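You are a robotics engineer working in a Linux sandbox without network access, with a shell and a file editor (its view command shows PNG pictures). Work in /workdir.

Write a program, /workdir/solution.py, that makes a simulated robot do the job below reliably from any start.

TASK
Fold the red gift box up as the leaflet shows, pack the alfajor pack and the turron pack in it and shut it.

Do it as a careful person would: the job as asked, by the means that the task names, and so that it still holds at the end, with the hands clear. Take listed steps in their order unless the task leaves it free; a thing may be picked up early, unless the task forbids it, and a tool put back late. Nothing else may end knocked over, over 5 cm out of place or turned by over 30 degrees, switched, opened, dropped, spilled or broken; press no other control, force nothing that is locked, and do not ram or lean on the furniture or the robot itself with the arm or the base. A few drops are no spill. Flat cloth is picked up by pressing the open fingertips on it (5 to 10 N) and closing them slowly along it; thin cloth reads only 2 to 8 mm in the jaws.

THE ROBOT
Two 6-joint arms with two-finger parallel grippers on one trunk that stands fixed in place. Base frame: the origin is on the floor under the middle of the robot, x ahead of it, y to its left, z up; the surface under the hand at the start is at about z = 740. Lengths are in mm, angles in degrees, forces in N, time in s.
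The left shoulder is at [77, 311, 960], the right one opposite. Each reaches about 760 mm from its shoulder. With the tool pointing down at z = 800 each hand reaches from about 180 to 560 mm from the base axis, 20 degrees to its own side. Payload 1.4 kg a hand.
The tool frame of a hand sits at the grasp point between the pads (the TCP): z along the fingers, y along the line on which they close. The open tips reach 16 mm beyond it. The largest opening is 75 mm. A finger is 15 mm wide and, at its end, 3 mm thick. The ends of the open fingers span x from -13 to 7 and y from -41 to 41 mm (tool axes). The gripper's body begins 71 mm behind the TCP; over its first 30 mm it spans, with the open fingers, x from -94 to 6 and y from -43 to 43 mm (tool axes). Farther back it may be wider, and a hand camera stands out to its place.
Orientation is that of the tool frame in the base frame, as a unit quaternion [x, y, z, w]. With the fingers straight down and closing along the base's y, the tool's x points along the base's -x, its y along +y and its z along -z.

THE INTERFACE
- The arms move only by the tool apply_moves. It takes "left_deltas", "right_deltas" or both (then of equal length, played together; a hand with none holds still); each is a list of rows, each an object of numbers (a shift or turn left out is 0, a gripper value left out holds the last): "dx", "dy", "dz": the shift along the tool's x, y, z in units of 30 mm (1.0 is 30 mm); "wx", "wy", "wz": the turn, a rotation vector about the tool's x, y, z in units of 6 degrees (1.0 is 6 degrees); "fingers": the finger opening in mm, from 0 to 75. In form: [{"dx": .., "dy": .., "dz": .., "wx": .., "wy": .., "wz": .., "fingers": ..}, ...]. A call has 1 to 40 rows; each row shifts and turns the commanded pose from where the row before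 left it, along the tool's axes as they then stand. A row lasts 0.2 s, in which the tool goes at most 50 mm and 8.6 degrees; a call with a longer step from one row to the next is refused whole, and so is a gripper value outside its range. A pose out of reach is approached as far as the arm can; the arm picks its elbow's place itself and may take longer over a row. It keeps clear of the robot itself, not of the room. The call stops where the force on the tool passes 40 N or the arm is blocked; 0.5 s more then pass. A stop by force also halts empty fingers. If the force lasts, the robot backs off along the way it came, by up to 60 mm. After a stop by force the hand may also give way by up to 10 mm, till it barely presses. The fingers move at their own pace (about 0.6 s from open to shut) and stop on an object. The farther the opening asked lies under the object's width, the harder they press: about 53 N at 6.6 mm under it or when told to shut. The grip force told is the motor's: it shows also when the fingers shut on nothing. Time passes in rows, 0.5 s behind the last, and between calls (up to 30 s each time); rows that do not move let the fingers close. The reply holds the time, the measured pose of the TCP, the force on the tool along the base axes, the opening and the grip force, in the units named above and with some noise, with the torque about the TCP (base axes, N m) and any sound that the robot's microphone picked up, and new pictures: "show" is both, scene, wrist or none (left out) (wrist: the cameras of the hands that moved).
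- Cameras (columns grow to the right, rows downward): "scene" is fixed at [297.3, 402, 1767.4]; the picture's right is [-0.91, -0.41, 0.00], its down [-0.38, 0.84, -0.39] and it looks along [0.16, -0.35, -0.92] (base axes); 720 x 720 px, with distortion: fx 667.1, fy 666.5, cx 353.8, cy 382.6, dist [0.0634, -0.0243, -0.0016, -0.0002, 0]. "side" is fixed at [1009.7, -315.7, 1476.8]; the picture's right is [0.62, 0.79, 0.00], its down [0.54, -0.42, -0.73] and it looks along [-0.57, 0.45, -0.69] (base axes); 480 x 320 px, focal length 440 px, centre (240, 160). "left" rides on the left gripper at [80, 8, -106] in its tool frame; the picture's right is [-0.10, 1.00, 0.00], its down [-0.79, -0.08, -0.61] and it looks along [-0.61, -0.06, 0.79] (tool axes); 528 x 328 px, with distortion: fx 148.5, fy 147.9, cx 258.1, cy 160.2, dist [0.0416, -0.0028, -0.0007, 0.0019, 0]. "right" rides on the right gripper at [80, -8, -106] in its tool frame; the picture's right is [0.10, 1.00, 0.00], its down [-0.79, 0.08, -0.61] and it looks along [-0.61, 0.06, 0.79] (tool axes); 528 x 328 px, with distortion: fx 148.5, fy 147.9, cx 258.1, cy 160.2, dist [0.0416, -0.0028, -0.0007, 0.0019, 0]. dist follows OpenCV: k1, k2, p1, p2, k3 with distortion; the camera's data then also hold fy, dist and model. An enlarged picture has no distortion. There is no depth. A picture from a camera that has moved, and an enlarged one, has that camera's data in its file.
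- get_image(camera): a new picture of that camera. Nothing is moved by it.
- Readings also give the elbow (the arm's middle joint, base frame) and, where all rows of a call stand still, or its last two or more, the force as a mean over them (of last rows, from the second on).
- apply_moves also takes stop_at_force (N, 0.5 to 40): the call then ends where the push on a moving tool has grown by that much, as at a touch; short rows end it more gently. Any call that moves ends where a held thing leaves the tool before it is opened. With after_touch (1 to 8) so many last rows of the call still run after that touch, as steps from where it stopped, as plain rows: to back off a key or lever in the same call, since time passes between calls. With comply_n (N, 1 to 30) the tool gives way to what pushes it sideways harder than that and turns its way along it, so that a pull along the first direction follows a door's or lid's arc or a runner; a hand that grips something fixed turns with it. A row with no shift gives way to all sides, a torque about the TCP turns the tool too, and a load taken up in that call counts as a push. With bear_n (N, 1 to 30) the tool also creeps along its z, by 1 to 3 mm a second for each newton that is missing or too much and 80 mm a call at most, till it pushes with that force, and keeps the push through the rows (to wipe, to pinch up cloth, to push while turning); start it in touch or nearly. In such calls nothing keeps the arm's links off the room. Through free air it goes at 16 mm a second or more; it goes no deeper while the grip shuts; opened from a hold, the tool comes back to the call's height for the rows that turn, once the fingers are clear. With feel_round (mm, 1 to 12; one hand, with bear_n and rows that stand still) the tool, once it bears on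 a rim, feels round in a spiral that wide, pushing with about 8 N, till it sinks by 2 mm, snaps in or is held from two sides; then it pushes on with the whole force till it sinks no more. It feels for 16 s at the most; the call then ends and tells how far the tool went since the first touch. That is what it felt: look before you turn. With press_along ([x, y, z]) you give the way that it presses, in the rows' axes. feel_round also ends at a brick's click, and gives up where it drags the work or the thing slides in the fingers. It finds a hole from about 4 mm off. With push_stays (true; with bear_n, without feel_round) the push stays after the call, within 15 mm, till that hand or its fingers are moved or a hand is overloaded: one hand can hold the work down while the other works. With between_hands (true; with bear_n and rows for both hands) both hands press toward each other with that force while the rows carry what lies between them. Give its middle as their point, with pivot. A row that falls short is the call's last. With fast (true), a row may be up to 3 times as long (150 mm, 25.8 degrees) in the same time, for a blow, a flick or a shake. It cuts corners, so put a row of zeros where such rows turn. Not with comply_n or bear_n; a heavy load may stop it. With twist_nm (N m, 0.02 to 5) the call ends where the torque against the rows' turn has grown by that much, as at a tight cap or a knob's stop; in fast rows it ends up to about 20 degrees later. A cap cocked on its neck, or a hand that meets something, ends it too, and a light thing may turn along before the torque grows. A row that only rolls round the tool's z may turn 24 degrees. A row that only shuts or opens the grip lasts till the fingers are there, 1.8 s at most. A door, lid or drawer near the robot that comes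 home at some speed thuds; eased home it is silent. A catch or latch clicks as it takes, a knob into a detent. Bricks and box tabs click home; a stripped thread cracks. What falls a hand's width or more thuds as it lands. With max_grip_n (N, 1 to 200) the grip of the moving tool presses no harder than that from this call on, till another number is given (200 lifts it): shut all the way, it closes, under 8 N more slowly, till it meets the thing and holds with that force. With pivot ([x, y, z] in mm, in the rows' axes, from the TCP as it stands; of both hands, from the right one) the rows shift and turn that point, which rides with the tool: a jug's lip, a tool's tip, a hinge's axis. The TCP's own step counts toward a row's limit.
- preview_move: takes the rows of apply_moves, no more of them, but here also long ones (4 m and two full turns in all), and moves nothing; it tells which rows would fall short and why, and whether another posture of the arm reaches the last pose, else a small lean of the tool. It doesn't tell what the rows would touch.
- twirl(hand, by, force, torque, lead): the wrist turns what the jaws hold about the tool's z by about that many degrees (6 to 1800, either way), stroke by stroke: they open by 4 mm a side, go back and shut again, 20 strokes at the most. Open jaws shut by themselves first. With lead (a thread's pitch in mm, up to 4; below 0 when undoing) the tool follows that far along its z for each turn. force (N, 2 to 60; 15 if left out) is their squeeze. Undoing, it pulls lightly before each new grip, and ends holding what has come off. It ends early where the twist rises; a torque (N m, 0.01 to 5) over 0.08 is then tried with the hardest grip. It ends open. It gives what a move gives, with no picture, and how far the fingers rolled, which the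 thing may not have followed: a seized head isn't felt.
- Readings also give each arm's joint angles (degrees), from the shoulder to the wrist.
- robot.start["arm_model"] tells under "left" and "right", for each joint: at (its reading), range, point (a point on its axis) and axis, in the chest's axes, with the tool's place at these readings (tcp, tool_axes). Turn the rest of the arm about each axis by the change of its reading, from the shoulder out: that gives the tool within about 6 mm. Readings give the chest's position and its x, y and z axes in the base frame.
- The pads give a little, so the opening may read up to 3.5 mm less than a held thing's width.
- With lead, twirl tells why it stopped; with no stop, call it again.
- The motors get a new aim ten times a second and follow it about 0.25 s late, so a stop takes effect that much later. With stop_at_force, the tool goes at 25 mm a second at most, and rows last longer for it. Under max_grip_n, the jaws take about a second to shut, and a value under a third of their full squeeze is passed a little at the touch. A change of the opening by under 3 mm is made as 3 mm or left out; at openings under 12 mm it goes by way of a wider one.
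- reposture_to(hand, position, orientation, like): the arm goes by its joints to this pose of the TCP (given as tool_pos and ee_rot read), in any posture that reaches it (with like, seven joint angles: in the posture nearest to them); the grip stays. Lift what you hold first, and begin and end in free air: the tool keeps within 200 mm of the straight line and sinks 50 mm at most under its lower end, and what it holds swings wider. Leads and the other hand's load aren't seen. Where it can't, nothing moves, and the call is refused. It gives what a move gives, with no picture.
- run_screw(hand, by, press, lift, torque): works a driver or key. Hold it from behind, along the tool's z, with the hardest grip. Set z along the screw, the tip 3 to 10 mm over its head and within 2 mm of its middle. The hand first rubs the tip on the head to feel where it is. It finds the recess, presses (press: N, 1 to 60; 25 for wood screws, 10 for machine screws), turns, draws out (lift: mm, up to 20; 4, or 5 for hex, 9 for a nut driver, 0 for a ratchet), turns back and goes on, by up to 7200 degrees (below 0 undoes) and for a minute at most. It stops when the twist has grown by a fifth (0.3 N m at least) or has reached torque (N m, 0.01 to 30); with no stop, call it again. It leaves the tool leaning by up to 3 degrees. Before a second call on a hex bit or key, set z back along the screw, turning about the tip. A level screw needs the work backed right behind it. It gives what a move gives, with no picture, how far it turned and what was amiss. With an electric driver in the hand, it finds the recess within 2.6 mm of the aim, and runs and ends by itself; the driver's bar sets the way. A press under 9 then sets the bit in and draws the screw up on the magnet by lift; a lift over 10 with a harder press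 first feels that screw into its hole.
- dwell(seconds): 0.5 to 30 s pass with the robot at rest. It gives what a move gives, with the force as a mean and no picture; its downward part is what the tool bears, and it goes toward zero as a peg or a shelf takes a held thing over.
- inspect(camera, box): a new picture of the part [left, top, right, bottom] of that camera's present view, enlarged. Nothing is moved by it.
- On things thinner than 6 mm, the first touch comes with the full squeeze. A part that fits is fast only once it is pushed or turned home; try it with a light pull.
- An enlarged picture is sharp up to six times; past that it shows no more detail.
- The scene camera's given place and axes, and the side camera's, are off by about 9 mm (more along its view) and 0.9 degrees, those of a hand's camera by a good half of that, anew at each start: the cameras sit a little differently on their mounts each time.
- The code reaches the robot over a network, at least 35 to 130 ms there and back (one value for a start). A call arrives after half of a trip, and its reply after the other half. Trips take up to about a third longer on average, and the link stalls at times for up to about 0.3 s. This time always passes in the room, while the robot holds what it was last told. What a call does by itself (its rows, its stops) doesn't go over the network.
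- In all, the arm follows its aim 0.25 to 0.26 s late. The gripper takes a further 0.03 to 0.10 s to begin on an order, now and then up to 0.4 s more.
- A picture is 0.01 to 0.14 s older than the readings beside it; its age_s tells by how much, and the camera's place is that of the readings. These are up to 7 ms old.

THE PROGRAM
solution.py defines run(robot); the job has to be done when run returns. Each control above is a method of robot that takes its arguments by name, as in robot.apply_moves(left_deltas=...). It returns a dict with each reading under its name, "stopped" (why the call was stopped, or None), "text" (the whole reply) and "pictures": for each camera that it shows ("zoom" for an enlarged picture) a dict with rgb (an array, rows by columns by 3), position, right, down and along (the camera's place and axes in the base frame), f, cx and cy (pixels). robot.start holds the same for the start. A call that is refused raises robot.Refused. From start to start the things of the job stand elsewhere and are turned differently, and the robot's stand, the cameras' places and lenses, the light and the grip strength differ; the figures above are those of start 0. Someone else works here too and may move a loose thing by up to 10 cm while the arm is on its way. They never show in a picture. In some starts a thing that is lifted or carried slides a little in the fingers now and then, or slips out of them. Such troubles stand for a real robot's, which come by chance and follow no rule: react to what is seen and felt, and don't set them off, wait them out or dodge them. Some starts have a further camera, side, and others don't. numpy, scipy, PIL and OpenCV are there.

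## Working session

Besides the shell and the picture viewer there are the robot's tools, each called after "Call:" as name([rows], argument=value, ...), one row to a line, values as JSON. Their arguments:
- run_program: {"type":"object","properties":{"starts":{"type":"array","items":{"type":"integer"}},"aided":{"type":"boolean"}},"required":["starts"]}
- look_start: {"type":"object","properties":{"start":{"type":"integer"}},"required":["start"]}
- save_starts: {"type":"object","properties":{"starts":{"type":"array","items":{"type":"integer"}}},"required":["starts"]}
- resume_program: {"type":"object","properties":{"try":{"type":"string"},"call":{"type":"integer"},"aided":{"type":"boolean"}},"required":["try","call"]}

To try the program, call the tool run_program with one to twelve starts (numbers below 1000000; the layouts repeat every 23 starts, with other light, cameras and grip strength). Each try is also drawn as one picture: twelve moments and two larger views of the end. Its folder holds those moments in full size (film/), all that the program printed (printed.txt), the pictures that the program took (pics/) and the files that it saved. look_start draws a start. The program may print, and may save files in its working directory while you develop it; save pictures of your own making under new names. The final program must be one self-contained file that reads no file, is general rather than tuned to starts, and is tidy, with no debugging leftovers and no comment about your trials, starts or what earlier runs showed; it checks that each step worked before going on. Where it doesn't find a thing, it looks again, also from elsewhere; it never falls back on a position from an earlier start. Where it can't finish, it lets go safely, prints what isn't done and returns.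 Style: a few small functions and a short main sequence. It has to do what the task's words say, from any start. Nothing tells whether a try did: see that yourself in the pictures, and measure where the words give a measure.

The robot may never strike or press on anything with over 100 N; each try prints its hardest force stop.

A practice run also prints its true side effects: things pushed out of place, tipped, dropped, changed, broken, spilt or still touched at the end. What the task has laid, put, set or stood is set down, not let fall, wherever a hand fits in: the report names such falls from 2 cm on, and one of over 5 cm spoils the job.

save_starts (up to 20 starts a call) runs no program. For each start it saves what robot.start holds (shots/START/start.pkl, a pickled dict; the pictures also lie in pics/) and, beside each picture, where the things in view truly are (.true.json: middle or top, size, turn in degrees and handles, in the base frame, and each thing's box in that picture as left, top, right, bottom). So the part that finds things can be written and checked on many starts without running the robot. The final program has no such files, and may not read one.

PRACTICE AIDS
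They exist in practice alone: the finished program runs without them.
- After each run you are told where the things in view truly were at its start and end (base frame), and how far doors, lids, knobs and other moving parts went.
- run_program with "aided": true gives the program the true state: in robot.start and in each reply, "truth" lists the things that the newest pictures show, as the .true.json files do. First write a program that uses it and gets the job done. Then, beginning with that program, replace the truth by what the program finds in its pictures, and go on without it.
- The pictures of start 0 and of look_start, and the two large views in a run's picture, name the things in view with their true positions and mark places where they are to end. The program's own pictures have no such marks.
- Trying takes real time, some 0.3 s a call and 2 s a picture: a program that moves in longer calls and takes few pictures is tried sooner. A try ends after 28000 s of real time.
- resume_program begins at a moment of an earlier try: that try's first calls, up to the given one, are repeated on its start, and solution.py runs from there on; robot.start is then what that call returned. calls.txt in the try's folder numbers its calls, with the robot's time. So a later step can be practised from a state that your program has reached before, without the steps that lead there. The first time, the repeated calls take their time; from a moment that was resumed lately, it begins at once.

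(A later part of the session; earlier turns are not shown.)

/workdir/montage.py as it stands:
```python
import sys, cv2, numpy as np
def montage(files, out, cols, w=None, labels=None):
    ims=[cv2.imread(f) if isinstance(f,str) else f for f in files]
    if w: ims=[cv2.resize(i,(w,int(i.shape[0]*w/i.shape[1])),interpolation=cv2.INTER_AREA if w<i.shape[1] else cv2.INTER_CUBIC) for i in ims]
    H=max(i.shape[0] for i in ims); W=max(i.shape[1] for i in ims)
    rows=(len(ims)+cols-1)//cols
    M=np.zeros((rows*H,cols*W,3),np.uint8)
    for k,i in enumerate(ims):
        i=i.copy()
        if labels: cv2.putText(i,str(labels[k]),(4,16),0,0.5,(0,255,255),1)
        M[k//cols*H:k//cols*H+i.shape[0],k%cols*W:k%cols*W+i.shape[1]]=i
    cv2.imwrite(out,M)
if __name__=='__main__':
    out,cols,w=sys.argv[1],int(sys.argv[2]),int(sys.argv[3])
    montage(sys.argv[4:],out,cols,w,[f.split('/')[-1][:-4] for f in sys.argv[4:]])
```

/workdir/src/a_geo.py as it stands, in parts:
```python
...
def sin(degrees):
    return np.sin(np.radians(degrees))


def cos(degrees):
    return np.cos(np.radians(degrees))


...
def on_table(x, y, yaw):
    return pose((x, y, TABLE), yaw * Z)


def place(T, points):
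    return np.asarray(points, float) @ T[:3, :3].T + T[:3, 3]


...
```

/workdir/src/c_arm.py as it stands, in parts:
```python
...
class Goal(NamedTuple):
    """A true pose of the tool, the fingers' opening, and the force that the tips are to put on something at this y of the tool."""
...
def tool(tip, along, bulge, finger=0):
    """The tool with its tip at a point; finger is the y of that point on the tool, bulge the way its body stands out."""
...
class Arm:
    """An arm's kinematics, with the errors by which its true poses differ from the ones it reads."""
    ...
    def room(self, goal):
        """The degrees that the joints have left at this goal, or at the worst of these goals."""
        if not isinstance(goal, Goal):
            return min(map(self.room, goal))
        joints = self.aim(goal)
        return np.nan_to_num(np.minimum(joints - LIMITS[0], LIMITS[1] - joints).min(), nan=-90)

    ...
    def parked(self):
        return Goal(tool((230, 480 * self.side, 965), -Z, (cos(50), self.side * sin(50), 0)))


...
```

```bash
cd /workdir
cat fake.py t11.py load.py; cat > t16.py <<'E'
from load import *
L,R=Arm('left',1),Arm('right',-1)
for name,arm in(('L',L),('R',R)):
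  s=-arm.side
  for bulge in (Z,-Z):
    for (bx,by) in((410,130),(410,250)):
      box=on_table(bx,by,-80)
      print(name,'bulge',bulge[2],(bx,by))
      for e in (35,45,56):
        row=[]
        for az in(-30,-15,0,12,22,35):
          al=box[:3,:3]@(-s*cos(e)*cos(az),cos(e)*sin(az),-sin(e))
          row.append([int(min(arm.room(Goal(tool(place(box,(s*x,t*y,25)),al,bulge))) for x,y in((160,80),(135,65),(95,15),(58,30)))) for t in(-1,1)])
        print('  ',e,row)
E
python3 t16.py
```

```text
# offline dry run: ideal robot; per call: joint room, wrist x, wrist gap, gripper gap, lowest body point, panels touched
exec(open('load.py').read())
from scipy.spatial import cKDTree
def _box(x0,x1,y0,y1,z0,z1,d=5):
    g=np.stack(np.meshgrid(*[np.linspace(a,b,max(2,int(abs(b-a)/d)+1)) for a,b in((x0,x1),(y0,y1),(z0,z1))],indexing='ij'),-1)
    m=np.ones(g.shape[:3],bool); m[1:-1,1:-1,1:-1]=False; return g[m]
_BODY=np.concatenate([_box(-95,7,-47,47,-86,-60),_box(75,101,-21,21,-134,-106),_box(-14,75,-4,4,-128,-120),
    np.array([(-44+30*cos(a),30*sin(a),z) for a in range(0,360,12) for z in range(-170,-86,6)])])
_ZS=np.arange(16,-60,-3.)
_FING=np.array([(x,y,z) for z in _ZS for x in np.linspace(np.interp(-z,(-16,35,50),(-5,-50,-95)),7,int(4+(16-z)/4)) for y in(0,np.interp(-z,(-16,10,50),(2.5,7.5,27)))])
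def gripper_points(w):
    F=_FING.copy(); F[:,1]=np.minimum(47,F[:,1]+w/2); return np.concatenate([F,F*(1,-1,1),_BODY])
_SPH=np.array([(cos(a)*cos(b),sin(a)*cos(b),sin(b)) for a in range(0,360,15) for b in range(-75,76,15)])
class Fake:
    class Refused(Exception): pass
    def __init__(s):
        s.T={}; s.w={'left':75,'right':75}; s.track=[]; s.t=0; s.n=0
        for h,sd in(('left',1),('right',-1)): s.T[h]=Arm(h,sd).parked().pose
        s.start=s.reply()
    def reply(s):
        r=dict(text='click',stopped=None,clock=s.t)
        for h in s.T:
            r[h+'_tool_pos']=s.T[h][:3,3]; r[h+'_ee_rot']=Rotation.from_matrix(s.T[h][:3,:3]).as_quat(); r[h+'_contact_force']=[0,0,0]; r[h+'_gripper_width']=max(s.w[h],s.held); r[h+'_grasp_force']=0
        return r
    held=2
    def apply_moves(s,fast=False,**kw):
        import inspect
        rows={h:kw[h+'_deltas'] for h in s.T if h+'_deltas' in kw}; s.n+=1
        who='/'.join(f.function for f in inspect.stack()[2:5][::-1] if f.function not in('trial','<module>'))+':'+''.join(h[0] for h in rows)
        for i in range(len(next(iter(rows.values())))):
            for h,R in rows.items():
                g=lambda *k: np.array([R[i].get(a,0) for a in k]); d,t=g('dx','dy','dz')*30,g('wx','wy','wz')*6
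                assert np.linalg.norm(d)<(150 if fast else 50) and np.linalg.norm(t)<(25.8 if fast else 8.6),(d,t)
                T0=s.T[h]; s.T[h]=s.T[h]@pose(d,t); s.w[h]=R[i].get('fingers',s.w[h]) if kw.get('max_grip_n',200)>15 else max(R[i].get('fingers',s.w[h]),s.hold(h))
            s.t+=.2; s.track.append((s.n,who,dict(s.T),dict(s.w),s.job.box,dict(s.job.angles)))
        s.t+=.5; return s.reply()
    def hold(s,h): return min(s.w[h],66)
    def dwell(s,seconds): s.t+=seconds; return s.reply()
def locate(job,arms=(),free=()):
    for k in free: job.angles.setdefault(k,0)
    return 0
dev.log=lambda *a:None
_press=press
def press(job,goals,height=CARD):
    d={a:a.drop for a in goals}; _press(job,goals,height)
    for a in goals: a.drop=0
def touched(P,box,angles):
    out=set()
    for name,F in fold(box,angles).items():
        if name is None: continue
        q=place(inv(F),P); q=q[abs(q[:,2]-1.5)<3]; c=OUTLINES[name][:,:2].astype(np.float32)
        q=q[(q[:,:2]>c.min(0)).all(1)&(q[:,:2]<c.max(0)).all(1)]
        if any(cv2.pointPolygonTest(c,(float(x),float(y)),False)>0 for x,y,_ in q): out.add(''.join(w[0] for w in name.split()[:-1]).upper()+name.split()[-1])
    return out
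def report(job,verbose=False):
    F=job.rig.robot; out={}; hits={}; names={}; last=None
    for n,who,T1,w,box,angles in F.track:
      for k in((.33,.67,1) if verbose and last else(1,)):
        T={h:last[h]@pose(*[k*v for v in step(last[h],T1[h])]) if last else T1[h] for h in T1}
        W={};G={};A={}
        for a in job.rig.arms:
            q=a.joints(T[a.name]); fr=a.chain(q); W[a.name]=np.linspace(fr[3][:3,3],fr[4][:3,3],5); G[a.name]=place(T[a.name],gripper_points(w[a.name]))
            A[a.name]=(np.concatenate([W[a.name][::2],np.linspace(fr[2][:3,3],fr[3][:3,3],6)])[:,None]+42*_SPH).reshape(-1,3)
        row=[min(np.minimum(a.joints(T[a.name])-LIMITS[0],LIMITS[1]-a.joints(T[a.name])).min() for a in job.rig.arms),
             min(W[h][-1,0] for h in W),min(G[h][G[h][:,2]<930][:,0].min(initial=300) for h in W),np.linalg.norm(W['left'][:,None]-W['right'][None],axis=2).min(),
             min(99,cKDTree(np.r_[G['left'][::3],A['left']]).query(np.r_[G['right'][::3],A['right']],distance_upper_bound=99)[0].min()),min(G[h][2*len(_FING):,2].min() for h in W)-TABLE]
        out[n]=np.minimum(out.get(n,1e9),row); names[n]=who
        if verbose:
            for h in W:
                if h[0] in who.split(':')[1]: hits.setdefault(n,set()).update(h[0]+'.'+x for x in touched(np.r_[G[h][np.r_[_FING[:,2],_FING[:,2],_BODY[:,2]]<0],A[h]],box,angles))
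      last=T1
    if verbose:
        for n,r in out.items():
            if verbose>1 or hits.get(n) or (r<(8,200,145,150,12,8)).any(): print('   ',n,names[n],r.round().astype(int),*sorted(hits.get(n,())))
    A=np.array(list(out.values())); return f'room,wristx,gripx,wristgap,gripgap,bodyz {A.min(0).round().astype(int)} at {np.array(list(out))[A.argmin(0)]} t={F.t:.0f}'
def trial(box,angles,*steps,verbose=False,room=None):
    job=Job(Fake()); job.rig.robot.job=job; job.box=box; job.angles=dict(angles); job.near,job.far,job.right=room or (box[0,3]-125,box[0,3]+245,box[1,3]-165)
    try:
        for s in steps: s(job)
    except Failed as e: print('FAILED',s.__name__,e)
    print(box[:2,3],job.right,report(job,verbose)); return job
exec(open('fake.py').read())
A={'back':77,'front':77,**{f'{s} {w} ear':80 for s in('left','right') for w in('front','back')}}
trial(on_table(413,125,-80),A,close_right_side,close_left_side,verbose=1,room=(300,700,-240))
import glob,pickle,json,time
_src=''.join(open(f).read() for f in sorted(glob.glob('/workdir/src/*.py')))
class _Dev:
    def log(s,*a): print(*a)
    def __getattr__(s,n): return lambda *a,**k: None
dev=_Dev()
exec(_src)
np.set_printoptions(precision=1,suppress=True,linewidth=220)
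from montage import montage
def loadpic(p):
    c=json.load(open(p+'.json')); c['rgb']=cv2.imread(p+'.png')[:,:,::-1].copy(); return c
L bulge 1.0 (410, 130)
   35 [[-25, -22], [-12, -6], [5, 14], [24, 33], [16, 33], [6, 24]]
   45 [[-14, -13], [0, 2], [18, 22], [25, 39], [18, 38], [10, 31]]
   56 [[-3, -5], [11, 11], [29, 28], [26, 43], [21, 44], [16, 40]]
L bulge 1.0 (410, 250)
   35 [[-41, -90], [-32, -23], [-21, -8], [-10, 8], [1, 24], [20, 34]]
   45 [[-34, -27], [-23, -14], [-11, 1], [1, 16], [13, 30], [27, 41]]
   56 [[-27, -20], [-14, -6], [0, 9], [12, 23], [23, 35], [31, 46]]
L bulge -1.0 (410, 130)
   35 [[20, -90], [35, 8], [29, 29], [8, 7], [-9, -9], [-30, -28]]
   45 [[30, -1], [44, 20], [25, 25], [7, 8], [-8, -6], [-27, -25]]
   56 [[39, 13], [38, 29], [20, 21], [4, 6], [-9, -6], [-27, -24]]
L bulge -1.0 (410, 250)
   35 [[-1, -90], [12, -90], [23, 0], [34, 24], [32, 24], [9, 1]]
   45 [[11, -90], [22, -90], [33, 13], [40, 32], [27, 21], [7, 2]]
   56 [[23, -90], [33, 6], [42, 24], [33, 30], [21, 18], [4, 1]]
R bulge 1.0 (410, 130)
   35 [[0, -90], [23, -90], [35, 32], [40, 38], [35, 44], [29, 55]]
   45 [[9, -90], [30, -90], [45, 28], [48, 45], [42, 52], [37, 61]]
   56 [[17, -90], [35, -90], [54, 21], [55, 34], [51, 42], [47, 49]]
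R bulge 1.0 (410, 250)
   35 [[-90, -90], [24, -90], [42, 9], [51, 34], [52, 43], [47, 49]]
   45 [[-90, -90], [11, -90], [34, -90], [44, 18], [50, 27], [54, 34]]
   56 [[-90, -90], [-90, -90], [15, -90], [25, -90], [30, -90], [34, 0]]
R bulge -1.0 (410, 130)
   35 [[-90, -90], [23, -90], [-2, 1], [-20, -17], [-32, -29], [-46, -43]]
   45 [[11, -90], [22, -90], [0, 3], [-16, -12], [-28, -25], [-43, -40]]
   56 [[22, -90], [19, -90], [0, 4], [-14, -10], [-26, -23], [-42, -38]]
R bulge -1.0 (410, 250)
   35 [[-90, -90], [4, -90], [-18, -14], [-32, -29], [-43, -39], [-54, -51]]
   45 [[-90, -90], [6, -90], [-14, -10], [-28, -25], [-39, -36], [-53, -49]]
   56 [[-90, -90], [6, -90], [-11, -8], [-26, -22], [-37, -33], [-52, -48]]
```

```bash
cd /workdir && ls && wc -l src/*.py && cat src/a_geo.py src/c_arm.py
```

```text
build.py
cal0.pkl
cal13.pkl
cal18.pkl
clear_rows.pkl
dev.py
ed.py
exp.py
fake.py
fitclear.py
fitclear2.py
fitk.py
kin.py
lg.sh
lib0.py
load.py
montage.py
pics
runs
shots
solution.py
src
start0
t.py
t1.py
t10.py
t11.py
t12.py
t13.py
t14.py
t15.py
t16.py
t2.py
t3.py
t4.py
t5.py
t6.py
t7.py
t8.py
t9.py
util.py
v
vis.py
  115 src/a_geo.py
  178 src/b_vis.py
  184 src/c_arm.py
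  185 src/d_job.py
  388 src/e_fold.py
   50 src/z_main.py
 1100 total
"""Fold the red gift box as its leaflet shows, pack the alfajor and the turron in it and shut it."""
from itertools import product, zip_longest
from typing import NamedTuple

import cv2
import numpy as np
from scipy.ndimage import map_coordinates
from scipy.optimize import least_squares
from scipy.signal import fftconvolve
from scipy.spatial.transform import Rotation

TABLE = 740.0
CARD = 3.0
X, Y, Z = np.eye(3)


class Failed(Exception):
    """A step did not work and the job cannot go on."""


# ---------------------------------------------------------------- poses (4 x 4 matrices, mm and degrees)

def sin(degrees):
    return np.sin(np.radians(degrees))


def cos(degrees):
    return np.cos(np.radians(degrees))


def unit(v):
    return np.asarray(v, float) / np.linalg.norm(v)


def pose(shift=(0, 0, 0), turn=(0, 0, 0)):
    T = np.eye(4)
    T[:3, :3] = cv2.Rodrigues(np.radians(np.asarray(turn, float)))[0]
    T[:3, 3] = shift
    return T


def about(point, turn):
    """A turn round an axis through the point."""
    return pose(point, turn) @ pose(-np.asarray(point, float))


def on_table(x, y, yaw):
    return pose((x, y, TABLE), yaw * Z)


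def place(T, points):
    return np.asarray(points, float) @ T[:3, :3].T + T[:3, 3]


def step(A, B):
    """Shift and turn from A to B, in A's axes."""
    D = inv(A) @ B
    return D[:3, 3], Rotation.from_matrix(D[:3, :3]).as_rotvec(degrees=True)


def yaw_of(T):
    return np.degrees(np.arctan2(T[1, 0], T[0, 0]))


def wrap(angle):
    return (angle + 180) % 360 - 180


inv = np.linalg.inv


# ---------------------------------------------------------------- the box
# Box axes: origin under the middle of the floor, x along its length, y toward the lid, z up.
# A panel is (parent, point on its crease, way it points when flat, outline on the flat blank).

def mirrored(half):
    return half + [(-x, y) for x, y in reversed(half)]


def make_panels():
    wall = [(90.8, 59), (90.8, 124)]
    ear = [(90, 62.7), (144.7, 62.7), (144.7, 105.8), (120.3, 119.7), (90, 121.8)]
    wing = [(82, 125.8), (96, 130.5), (109.4, 138.2), (123.5, 153.6), (137.4, 176), (137.4, 212), (82, 231.3)]
    panels = {
        "floor": (None, (0, 0), Y, mirrored([(93.2, -59), (93.2, 59)])),
        "front": ("floor", (0, -59), -Y, mirrored([(x, -y) for x, y in wall] + [(10.6, -124), (7.5, -116.5), (1, -113.5)])),
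        "back": ("floor", (0, 59), Y, mirrored(wall)),
        "lid": ("back", (0, 124.2), Y, mirrored([(82.4, 124.2), (82.4, 238.8)])),
        "flap": ("lid", (0, 239), Y, mirrored([(77.1, 239), (77.1, 275), (74.3, 286), (66.5, 293.8), (54.5, 296.4)])),
    }
    for name, s in (("left", -1), ("right", 1)):
        for part, parent, crease, outline in (
                ("front ear", "front", 90, [(x, -y) for x, y in ear]),
                ("back ear", "back", 90, ear),
                ("outer", "floor", 93.2, [(93.2, -60.3), (158.6, -60.3), (158.6, 60.3), (93.2, 60.3)]),
                ("top", name + " outer", 158.3, [(158.3, -56.4), (165.1, -56.1), (165.1, 56.1), (158.3, 56.4)]),
                ("inner", name + " top", 165.1, [(165.1, -56.1), (228, -53), (228, 53), (165.1, 56.1)]),
                ("wing", "lid", 82, wing)):
            panels[f"{name} {part}"] = (parent, (s * crease, 0), s * X, [(s * x, y) for x, y in outline])
    return panels


PANELS = make_panels()
OUTLINES = {name: np.array([(x, y, CARD / 2) for x, y in panel[3]]) for name, panel in PANELS.items()}
BLANK = np.concatenate(list(OUTLINES.values()))


def fold(box, angles):
    """Where each panel of the flat blank gets to, with the box at this pose and these creases bent."""
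    frames = {None: box}
    for name, (parent, crease, way, _) in PANELS.items():
        frames[name] = frames[parent]
        if angles.get(name):
            frames[name] = frames[parent] @ about((*crease, CARD / 2), angles[name] * np.array([way[1], -way[0], 0]))
    return frames


# ---------------------------------------------------------------- the arms

LINKS = np.array([(20, 0, 0), (0, 0, 264), (-60, 0, 245), (0, 0, 74), (0, 0, 0), (44, 0, 166.3)])
AXES = np.array([Z, Y, Y, Y, X, Z])
LIMITS = np.array([(-148, -88, 30, -88, -88, -118), (148, 118, 175, 88, 88, 118)])
SPRINGS = np.array([235, 265, 235, 18.5, 18.5, 18.5]) * 1e3  # N mm per radian
UNREAD_SPRINGS = np.repeat([1100e3, 250e3], 3)  # the part of that give which the readings do not show
ERROR_SIZES = np.repeat([3, 3, 20, 2, 6, 1], 3)  # of the joints' zeros, the shoulder's pose and the camera's mount
SLOW, STEADY, FAST = 6, 25, 100  # mm a row


class Goal(NamedTuple):
    """A true pose of the tool, the fingers' opening, and the force that the tips are to put on something at this y of the tool."""
    pose: np.ndarray
    fingers: float = None
    force: np.ndarray = np.zeros(3)
    finger: float = 0


def tool(tip, along, bulge, finger=0):
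    """The tool with its tip at a point; finger is the y of that point on the tool, bulge the way its body stands out."""
    z = unit(along)
    y = unit(np.cross(bulge, z))
    T = pose(tip)
    T[:3, :3] = np.c_[np.cross(y, z), y, z]
    return T @ pose((-1, -finger, -16))


def tip_height(T, opening):
    corners = [(x, y * (opening / 2 + 2.5), 16) for x in (-5, 7) for y in (-1, 1)]
    return place(T, corners)[:, 2].min() - TABLE


def resting(T, opening, height):
    """The pose shifted so that the lowest corner of the fingertips is this high above the table."""
    return pose((height - tip_height(T, opening)) * Z) @ T


def raised(T, by):
    return pose(by * Z) @ T


class Arm:
    """An arm's kinematics, with the errors by which its true poses differ from the ones it reads."""

    def __init__(self, name, side):
        self.name, self.side = name, side
        self.shoulder = np.array([60, 300 * side, 960])
        self.errors = np.zeros(18)
        self.drop = 0
        self.command = self.read = self.force = self.opening = None

    def take(self, reading):
        self.read = pose(reading[self.name + "_tool_pos"])
        self.read[:3, :3] = Rotation.from_quat(reading[self.name + "_ee_rot"]).as_matrix()
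        self.force = np.array(reading[self.name + "_contact_force"])
        self.opening = reading[self.name + "_gripper_width"]

    def chain(self, joints):
        """The frames of the six joints and of the tool."""
        frames = [pose(self.shoulder)]
        for angle, axis, link in zip(joints, AXES, LINKS):
            frames.append(frames[-1] @ pose(turn=angle * axis) @ pose(link))
        return frames

    def joints(self, T):
        """The joint angles that give this pose; not numbers if it is out of reach."""
        wrist = place(T, -LINKS[5]) - self.shoulder
        bearing = np.degrees(np.arctan2(wrist[1], wrist[0]))
        pitch, roll, spin = Rotation.from_matrix((pose(turn=-bearing * Z) @ T)[:3, :3]).as_euler("YXZ", degrees=True)
        pitch = (pitch + 30) % 360 - 30
        out, up = np.hypot(*wrist[:2]) - 20 - 74 * sin(pitch), wrist[2] - 74 * cos(pitch)
        upper, fore = np.linalg.norm(LINKS[1:3], axis=1)
        bend = (out ** 2 + up ** 2 - upper ** 2 - fore ** 2) / (2 * upper * fore)
        bend = np.arccos(bend) if abs(bend) < 1 else np.nan
        lift = np.degrees(np.arctan2(out, up) - np.arctan2(fore * np.sin(bend), upper + fore * np.cos(bend)))
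        elbow = np.degrees(bend + np.arctan2(60, 245))
        return np.array([bearing, lift, elbow, pitch - lift - elbow, roll, spin])

    def base(self):
        return pose(self.errors[6:9] - self.drop * Z) @ about(self.shoulder, self.errors[9:12])

    def give(self, joints, force, springs, finger=0):
        """How far the soft joints give to a force on the fingertips."""
        *frames, end = self.chain(joints)
        levers = [np.cross(F[:3, :3] @ axis, place(end, (0, finger, 16)) - F[:3, 3]) for F, axis in zip(frames, AXES)]
        return np.degrees(np.array(levers) @ force / springs)

    def true(self, read=None, force=np.zeros(3)):
        joints = self.joints(self.read if read is None else read) + self.errors[:6]
        return self.base() @ self.chain(joints + self.give(joints, force, UNREAD_SPRINGS))[-1]

    def aim(self, goal):
        """The joint angles to ask for, with the lead that the goal's force needs."""
        joints = self.joints(inv(self.base()) @ goal.pose)
        return joints if np.isnan(joints).any() else joints - self.errors[:6] + self.give(joints, goal.force, SPRINGS, goal.finger)

    def room(self, goal):
        """The degrees that the joints have left at this goal, or at the worst of these goals."""
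        if not isinstance(goal, Goal):
            return min(map(self.room, goal))
        joints = self.aim(goal)
        return np.nan_to_num(np.minimum(joints - LIMITS[0], LIMITS[1] - joints).min(), nan=-90)

    def rows(self, goal, count):
        """Rows that take the command to the goal, by the joints."""
        if self.room(goal) < 0:
            raise Failed(f"the {self.name} hand cannot reach {goal.pose[:3, 3].round()}")
        poses = [self.chain(q)[-1] for q in np.linspace(self.joints(self.command), self.aim(goal), count + 1)]
        steps = [step(A, B) for A, B in zip(poses, poses[1:])]
        fingers = {} if goal.fingers is None else {"fingers": float(goal.fingers)}
        return [dict(zip(("dx", "dy", "dz", "wx", "wy", "wz"), np.r_[shift / 30, turn / 6].tolist()), **fingers)
                for shift, turn in steps], poses[-1]

    def row_count(self, goal, pace):
        rows, _ = self.rows(goal, 4)
        sizes = np.linalg.norm(np.array([list(row.values())[:6] for row in rows]).reshape(-1, 2, 3), axis=2) * (30, 6)
        return max(1, int(np.ceil(4 * (sizes / (pace, np.interp(pace, (SLOW, STEADY, FAST), (4, 7, 20)))).max() - 0.01)))

    def parked(self):
        return Goal(tool((230, 480 * self.side, 965), -Z, (cos(50), self.side * sin(50), 0)))


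class Rig:
    """Both arms and the cameras."""

    def __init__(self, robot):
        self.robot = robot
        self.arms = self.left, self.right = Arm("left", 1), Arm("right", -1)
        self.scene_pose = None
        self.take(robot.start, rebase=True)

    def take(self, reading, rebase=False):
        for arm in self.arms:
            arm.take(reading)
            if rebase:
                arm.command = arm.read

    def move(self, paths, pace=STEADY, **options):
        """Take the arms through their goals, in step with each other. Returns what the robot said."""
        rows = {arm: [] for arm in paths}
        for goals in zip_longest(*paths.values()):
            legs = [(arm, goal) for arm, goal in zip(paths, goals) if goal]
            count = max(arm.row_count(goal, pace) for arm, goal in legs)
            for arm, goal in legs:
                more, arm.command = arm.rows(goal, count)
                rows[arm] += more
        total = max(map(len, rows.values()))
        said = ""
        for first in range(0, total, 40):
            deltas = {arm.name + "_deltas": (rows[arm] + [{"dx": 0}] * total)[first:min(first + 40, total)] for arm in paths}
            reply = self.robot.apply_moves(**deltas, fast=pace > STEADY, **options)
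            said += reply["text"]
            short = reply["stopped"] or "short by" in reply["text"]
            self.take(reply, rebase=short)
            dev.moved(self, paths, reply)  #D
            if short:
                raise Failed("a move was cut short: " + (reply["stopped"] or "a pose was out of reach"))
        return said

    def wait(self, seconds):
        self.take(self.robot.dwell(seconds=seconds))

    def picture(self, camera):
        """A view with the pose that the robot states for it."""
        reply = self.robot.get_image(camera=camera)
        dev.saw(reply)  #D
        return View(reply["pictures"][camera])

    def scene_view(self):
        view = self.picture("scene")
        view.pose = self.scene_pose
        return view

    def hand_view(self, arm):
        view = self.picture(arm.name)
        view.pose = camera_pose(arm, arm.read, view.pose)
        return view


def camera_pose(arm, read, stated):
    return arm.true(read) @ inv(read) @ stated @ pose(arm.errors[12:15], arm.errors[15:])
```

```bash
cd /workdir && cat src/d_job.py src/z_main.py dev.py build.py
```

```text
# ---------------------------------------------------------------- keeping track of the box

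class Job:
    """The robot, and what is known of the box and of the room round it."""

    def __init__(self, robot):
        self.rig = Rig(robot)
        self.box = None
        self.angles = {}
        self.near = self.far = self.right = None


def fit_box(views, box, angles, free, spread, reaches):
    """The box's pose and the angles of its free creases that fit the views, and how many edge points agree."""
    def state(x):
        return box @ pose((x[0], x[1], 0), x[2] * Z), {**angles, **dict(zip(free, x[3:]))}

    start = [0, 0, 0] + [angles.get(name, 0) for name in free]
    x, points = fit_edges(views, lambda x: fold(*state(x)), start, np.array([spread, spread, spread / 3] + [15] * len(free)), reaches)
    return *state(x), sum(points)


def locate(job, arms=(), free=()):
    """Look where the box is and how far some creases are bent; returns how far it lay from where it was thought to be."""
    before, view = job.box, job.rig.scene_view()
    guesses = (before, match_box(view, before, job.angles, yaw_of(before) + np.arange(-60, 61, 4)))
    fits = [fit_box([view], box, match_angles([view], box, job.angles, free), free, 10, (10, 5, 2)) for box in guesses]
    job.box, job.angles, points = max(fits, key=lambda fit: fit[2])
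    dev.log("  scene fit", job.box[:2, 3], round(yaw_of(job.box), 1), [f[2] for f in fits], {k: round(job.angles[k]) for k in free})  #D
    if arms:
        views = [job.rig.hand_view(arm) for arm in arms]
        job.box, job.angles, more = fit_box(views, job.box, job.angles, free, 2, (5, 3, 2))
        points += more
        dev.log("  hand fit", job.box[:2, 3], round(yaw_of(job.box), 1), more, {k: round(job.angles[k]) for k in free})  #D
    if points < 30:
        raise Failed("the box is not to be seen")
    return np.linalg.norm(place(before, OUTLINES["floor"]) - place(job.box, OUTLINES["floor"]), axis=1).max()


def park(job, *arms):
    paths = {arm: [Goal(raised(arm.true(), max(0, 110 - tip_height(arm.true(), 0)))), arm.parked()] for arm in arms}
    job.rig.move(paths, FAST)


def within_reach(arm, paths, enough=12):
    """The first of these paths for which the joints have enough room, else the one with the most."""
    best = (-np.inf, None)
    for path in paths:
        best = max(best, (arm.room(path), path), key=lambda rated: rated[0])
        if best[0] >= enough:
            break
    return best[1]


def survey(job):
    """Find the blank and the bare table round it."""
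    rig = job.rig
    park(job, *rig.arms)
    view = rig.picture("scene")
    job.box, rig.scene_pose = find_blank(view)
    if job.box is None:
        raise Failed("the flat box is not to be seen")
    view.pose = rig.scene_pose
    job.near, job.far, job.right = free_room(view, job.box)
    dev.log("box", job.box[:2, 3], round(yaw_of(job.box)), "room", job.near, job.far, job.right)  #D


def viewpoint(arm, target, forward, sideways, spin):
    """A pose from which the hand's camera sees the target; the leans and the spin count from the way out of the shoulder."""
    out = unit((target - arm.shoulder) * (1, 1, 0))
    T = pose(turn=arm.side * sideways * out + forward * np.cross(out, Z)) @ pose(turn=arm.side * spin * Z) @ tool((0, 0, 0), -Z, out)
    sight = T[:3, :3] @ (-0.6, 0, 0.8)
    T[:3, 3] = target + 120 * Z - 130 * sight * (1, 1, 0)
    return within_reach(arm, [Goal(pose(-back * out) @ T, 75) for back in range(0, 400, 20)], 6)


def calibrate(job, arm):
    """Work out an arm's errors from its camera's views of the flat blank."""
    rig, shots = job.rig, []
    for lean in ((0, 0, 0), (0, -38, -10), (20, -30, -70), (30, 0, -40), (25, 15, 30), (0, 25, 85), (-5, -15, 50)):
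        goal = viewpoint(arm, np.maximum(place(job.box, (0, 50, 0)), (430, 0, 0)), *lean)
        rig.move({arm: [goal, goal]}, FAST)
        view = rig.picture(arm.name)
        shots.append((view, arm.read, view.pose))
    park(job, arm)
    if locate(job) > 2:
        return False
    frames = fold(job.box, {})

    def model(errors):
        arm.errors = errors
        for view, read, stated in shots:
            view.pose = camera_pose(arm, read, stated)
        return frames

    arm.errors, points = fit_edges([shot[0] for shot in shots], model, np.zeros(18), ERROR_SIZES, (28, 20, 12, 6, 3, 2))
    dev.log("calibrated", arm.name, arm.errors, points)  #D
    return min(points) > 50


def learn_arms(job):
    for arm in job.rig.arms:
        if not any(calibrate(job, arm) for _ in range(3)):
            raise Failed(f"the {arm.name} hand's camera does not agree with the arm")


# ---------------------------------------------------------------- sliding the flat blank

HUB = np.array([0, 52, 0])  # the blank lies within 252 mm of this point
SPOTS = [(s * x, y, 0) for s in (-1, 1) for x, y in ((196, 0), (126, 0), (116, -90), (116, 90), (108, 190), (45, 267), (55, -92), (45, 180))]


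def pressing(arm, point, force):
    """The shut fingertips on the card at this point, leaning as the reach asks."""
    out = (point - arm.shoulder) * (1, 1, 0)
    lean = np.interp(np.linalg.norm(out), (400, 640), (0, 45))
    return Goal(resting(tool(point, sin(lean) * unit(out) - cos(lean) * Z, out), 0, CARD), 0, force)


def press(job, goals, height=CARD):
    """Set the fingertips down on something this high and press; the touch tells how far off each arm's height is."""
    job.rig.move({arm: [Goal(raised(goal.pose, 6), goal.fingers)] for arm, goal in goals.items()})
    job.rig.move({arm: [Goal(goal.pose), goal] for arm, goal in goals.items()}, 10)
    for arm in goals:
        arm.drop += tip_height(arm.true(force=arm.force), arm.opening) - height
        dev.log("  drop", arm.name, round(arm.drop, 1))  #D


def slide_course(job, target):
    """Poses for the blank: to where it has room to turn, round, and on to the target."""
    start, turn = job.box, wrap(yaw_of(target) - yaw_of(job.box))
    hub = place(target, HUB)
    if abs(turn) > 25:
        hub[:2] = min(hub[0], job.far - 258), max(hub[1], job.right + 258)
    stops = [np.r_[place(start, HUB)[:2], 0], np.r_[hub[:2], 0], np.r_[hub[:2], turn], np.r_[place(target, HUB)[:2], turn]]
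    course = [x for a, b in zip(stops, stops[1:]) for x in np.linspace(a, b, 1 + round(abs((b - a) / (20, 20, 6)).max()))[1:]]
    return [start] + [on_table(x, y, yaw_of(start) + yaw) @ pose(-HUB) for x, y, yaw in course]


def best_stroke(job, course):
    """The two spots by which the hands can take the blank farthest along its course, as their tracks."""
    tracks = [np.array([place(box, spot) for box in course]) for spot in SPOTS]

    def can_press(arm, track):
        reach = np.linalg.norm((track - arm.shoulder)[:, :2], axis=1)
        return (reach > 200) & (reach < 640) & (track[:, 0] > max(job.near + 20, 230))

    def merit(pair):
        left, right = pair
        apart = np.linalg.norm(left[0] - right[0])
        good = can_press(job.rig.left, left) & can_press(job.rig.right, right) & (left[:, 1] - right[:, 1] > 110)
        return int(np.cumprod(good).sum()) * (apart > 290), apart

    pair = max(((left, right) for left in tracks for right in tracks), key=merit)
    return [track[:merit(pair)[0]] for track in pair]


def slide_blank(job, target):
    """Slide the flat blank to the target under the fingertips of both hands."""
    rig = job.rig
    for _ in range(8):
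        locate(job)
        course = slide_course(job, target)
        shift, turn = step(job.box, target)
        if np.linalg.norm(shift) < 22 and abs(turn[2]) < 7:
            return
        tracks = dict(zip(rig.arms, best_stroke(job, course)))
        count = len(tracks[rig.left])
        dev.log("stroke", count, "of", len(course), [place(inv(job.box), t[:1]) for t in tracks.values()])  #D
        if count < 2:
            break
        rig.move({arm: [Goal(raised(pressing(arm, track[0], 0).pose, height), 0) for height in (90, 25)] for arm, track in tracks.items()}, FAST)
        if locate(job) < 12:
            press(job, {arm: pressing(arm, track[0], -8 * Z) for arm, track in tracks.items()})
            rig.move({arm: [pressing(arm, b, 4 * unit(b - a) - 8 * Z) for a, b in zip(track, track[1:])] for arm, track in tracks.items()})
            job.box = course[count - 1]
        rig.move({arm: [Goal(raised(arm.true(), height)) for height in (10, 90)] for arm in rig.arms})
    raise Failed("the flat box could not be slid into reach")


def lay_out(job):
    """Lay the blank with its lid to the left, where each hand gets at one of the long walls."""
    slide_blank(job, on_table(min(max(400, job.near + 125), job.far - 245), max(90, job.right + 165), 10))


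# ---------------------------------------------------------------- the job

def clear_hands(job):
    """Open the hands, draw them back along their fingers and park them."""
    rig = job.rig
    rig.move({arm: [Goal(arm.true(), min(75, arm.opening + 15))] for arm in rig.arms}, max_grip_n=200)
    for arm in rig.arms:
        rig.move({arm: within_reach(arm, [[Goal(arm.true() @ pose(-back * Z))] for back in (60, 30, 0)], 1)})
        park(job, arm)


def attempt(job, action, tries=3):
    """Do a step, and begin it anew if it goes wrong. Returns what went wrong last, if it never worked."""
    for _ in range(tries):
        try:
            return action(job)
        except (Failed, job.rig.robot.Refused) as trouble:
            dev.log("FAILED", action.__name__, trouble)  #D
            reason = str(trouble)
            if action.__name__ not in dev.retry: return reason  #D
            clear_hands(job)
    return reason


def run(robot):
    robot = dev.wrap(robot)  #D
    job = Job(robot)
    steps = [("finding the box", survey),
             ("calibrating the arms", learn_arms),
             ("laying out the box", lay_out),
             ("loosening the front wall", loosen_front),
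             ("loosening the tuck flap", loosen_flap),
             ("raising the back wall", raise_back_wall),
             ("raising the front wall", raise_front_wall),
             ("turning the box", turn_box),
             ("folding the left ears", fold_left_ears),
             ("folding the right ears", fold_right_ears),
             ("closing the right side", close_right_side),
             ("locking the right side", lock_right_side),
             ("closing the left side", close_left_side)]
    steps = dev.begin(job, [(f.__name__, f) for _, f in steps])  #D
    for done, (name, action) in enumerate(steps):
        dev.save(name, job)  #D
        trouble = attempt(job, action)
        if trouble:
            print(f"Stopped while {name}: {trouble}. Not done: {', '.join(name for name, _ in steps[done:])}.")
            return
    dev.save("end", job)  #D
# dev-only helper, pasted in front of the program by build.py
import json as _json, pickle as _pickle, time as _time, numpy as _np
_np.set_printoptions(precision=1,suppress=True,linewidth=220)
def short(k): return k.replace(' wall','').replace('wall ','').replace('left ','L').replace('right ','R').replace('front ear','Fe').replace('back ear','Be').replace('lid wing','wing').replace('tuck ','')
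class Dev:
    def __init__(s):
        s.f=open('log.txt','w'); s.calls=0; s.truth={}; s.clock=0; s.n=0; s.retry=RETRY
    def log(s,*a): print(f'[{s.calls} {s.clock:.0f}s]',*a,file=s.f,flush=True)
    def wrap(s,robot):
        class W:
            start=robot.start; Refused=robot.Refused
            def __getattr__(w,n):
                def f(**kw):
                    r=getattr(robot,n)(**kw); s.calls+=1; s.clock=r.get('clock',s.clock)
                    for t in r.get('truth') or []: s.truth[t['name'].replace('red gift box ','')]=dict(t,call=s.calls)
                    for l in r['text'].split('\n'):
                        if any(k in l for k in('short','stopped','sound','click','heard','thud')): s.log('!!',l[:230])
                    return r
                return f
        return W()
    def moved(s,rig,paths,reply):
        for arm in paths:
            T=arm.true(force=arm.force); g=paths[arm][-1].pose
            s.log('   ',arm.name[0].upper(),'tip',place(T,(1,0,16)),'off',place(T,(1,0,16))-place(g,(1,0,16)),'F',arm.force,'w',arm.opening)
    def saw(s,reply):
        T={k:t for k,t in s.truth.items() if t['call']==s.calls}
        if T and any(abs(t.get('now',0))>0.9 for t in T.values()):
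            b=T.get('red gift box')
            s.log('    truth',(b['centre'],b['yaw'],b['tilt']) if b else '',' '.join(f"{short(k)}={t['now']:.0f}" for k,t in sorted(T.items()) if abs(t.get('now',0))>1.9))
    def snap(s,rig,*cams):
        for c in cams: s.saw(rig.robot.get_image(camera=c))
    def zoom(s,rig,point,mm=160,cam='scene'):
        if cam not in rig.robot.start['pictures'] and cam not in s.cams: return
        v=s.cams[cam]; u,w=v.project(point); h=v.focal[0]*mm/_np.linalg.norm(point-v.pose[:3,3]); H,W=v.red.shape
        s.saw(rig.robot.inspect(camera=cam,box=[int(max(0,u-h)),int(max(0,w-h)),int(min(W,u+h)),int(min(H,w+h))]))
    def save(s,name,job):
        rig=job.rig
        st=dict(calls=s.calls,name=name,scene=rig.scene_pose,arms=[{k:v for k,v in vars(a).items()} for a in rig.arms],job={k:v for k,v in vars(job).items() if k!='rig'},
                cams={k:{a:b for a,b in vars(v).items() if a not in('rgb','red','warm','card')}|{'shape':v.red.shape} for k,v in s.cams.items()})
        _pickle.dump(st,open(f'state_{name}.pkl','wb')); s.log('=== state before',name,'call',s.calls)
    def begin(s,job,steps):
        rig=job.rig; r=rig.robot.start
        s.cams={k:View(p) for k,p in (r.get('pictures') or {}).items() if k in('scene','side')}
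        first=0
        if r['clock']>1:
            key=_np.r_[r['left_tool_pos'],r['right_tool_pos']]
            st=min((_pickle.loads(b) for b in STATES),key=lambda t:_np.linalg.norm(_np.r_[t['arms'][0]['read'][:3,3],t['arms'][1]['read'][:3,3]]-key))
            rig.scene_pose=st['scene']; s.calls=st['calls']
            for a,d in zip(rig.arms,st['arms']):
                vars(a).update(d)
                if 'drops' in d: a.drop=_np.median(a.__dict__.pop('drops') or [0])
            vars(job).update(st['job']); first=[n for n,_ in steps].index(st['name'])
            for k,d in st['cams'].items():
                v=View.__new__(View); vars(v).update(d); v.red=_np.zeros(d['shape']); s.cams[k]=v
        last=[n for n,_ in steps].index(LAST)+1 if LAST else len(steps)
        return steps[first:last]
dev=Dev()
"""build.py [final] [last=<step name>] [state.pkl ...]"""
import sys,glob
args=sys.argv[1:]
src=''.join(open(f).read() for f in sorted(glob.glob('src/*.py')))
if 'final' in args:
    out=''.join(l for l in src.splitlines(True) if not l.rstrip().endswith('#D'))
else:
    last=next((a[5:] for a in args if a.startswith('last=')),None)
    states=[open(a,'rb').read() for a in args if a.endswith('.pkl')]
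    retry=next((a[6:] for a in args if a.startswith('retry=')),'loosen_front loosen_flap')
    if retry=='all': retry=' '.join(l[4:].split('(')[0] for l in src.splitlines() if l.startswith('def '))
    out=f'RETRY={retry!r}\nLAST={last!r}\nSTATES={states!r}\n'+open('dev.py').read()+src
open('solution.py','w').write(out); compile(out,'solution.py','exec'); print(len(out.splitlines()),'lines')
```

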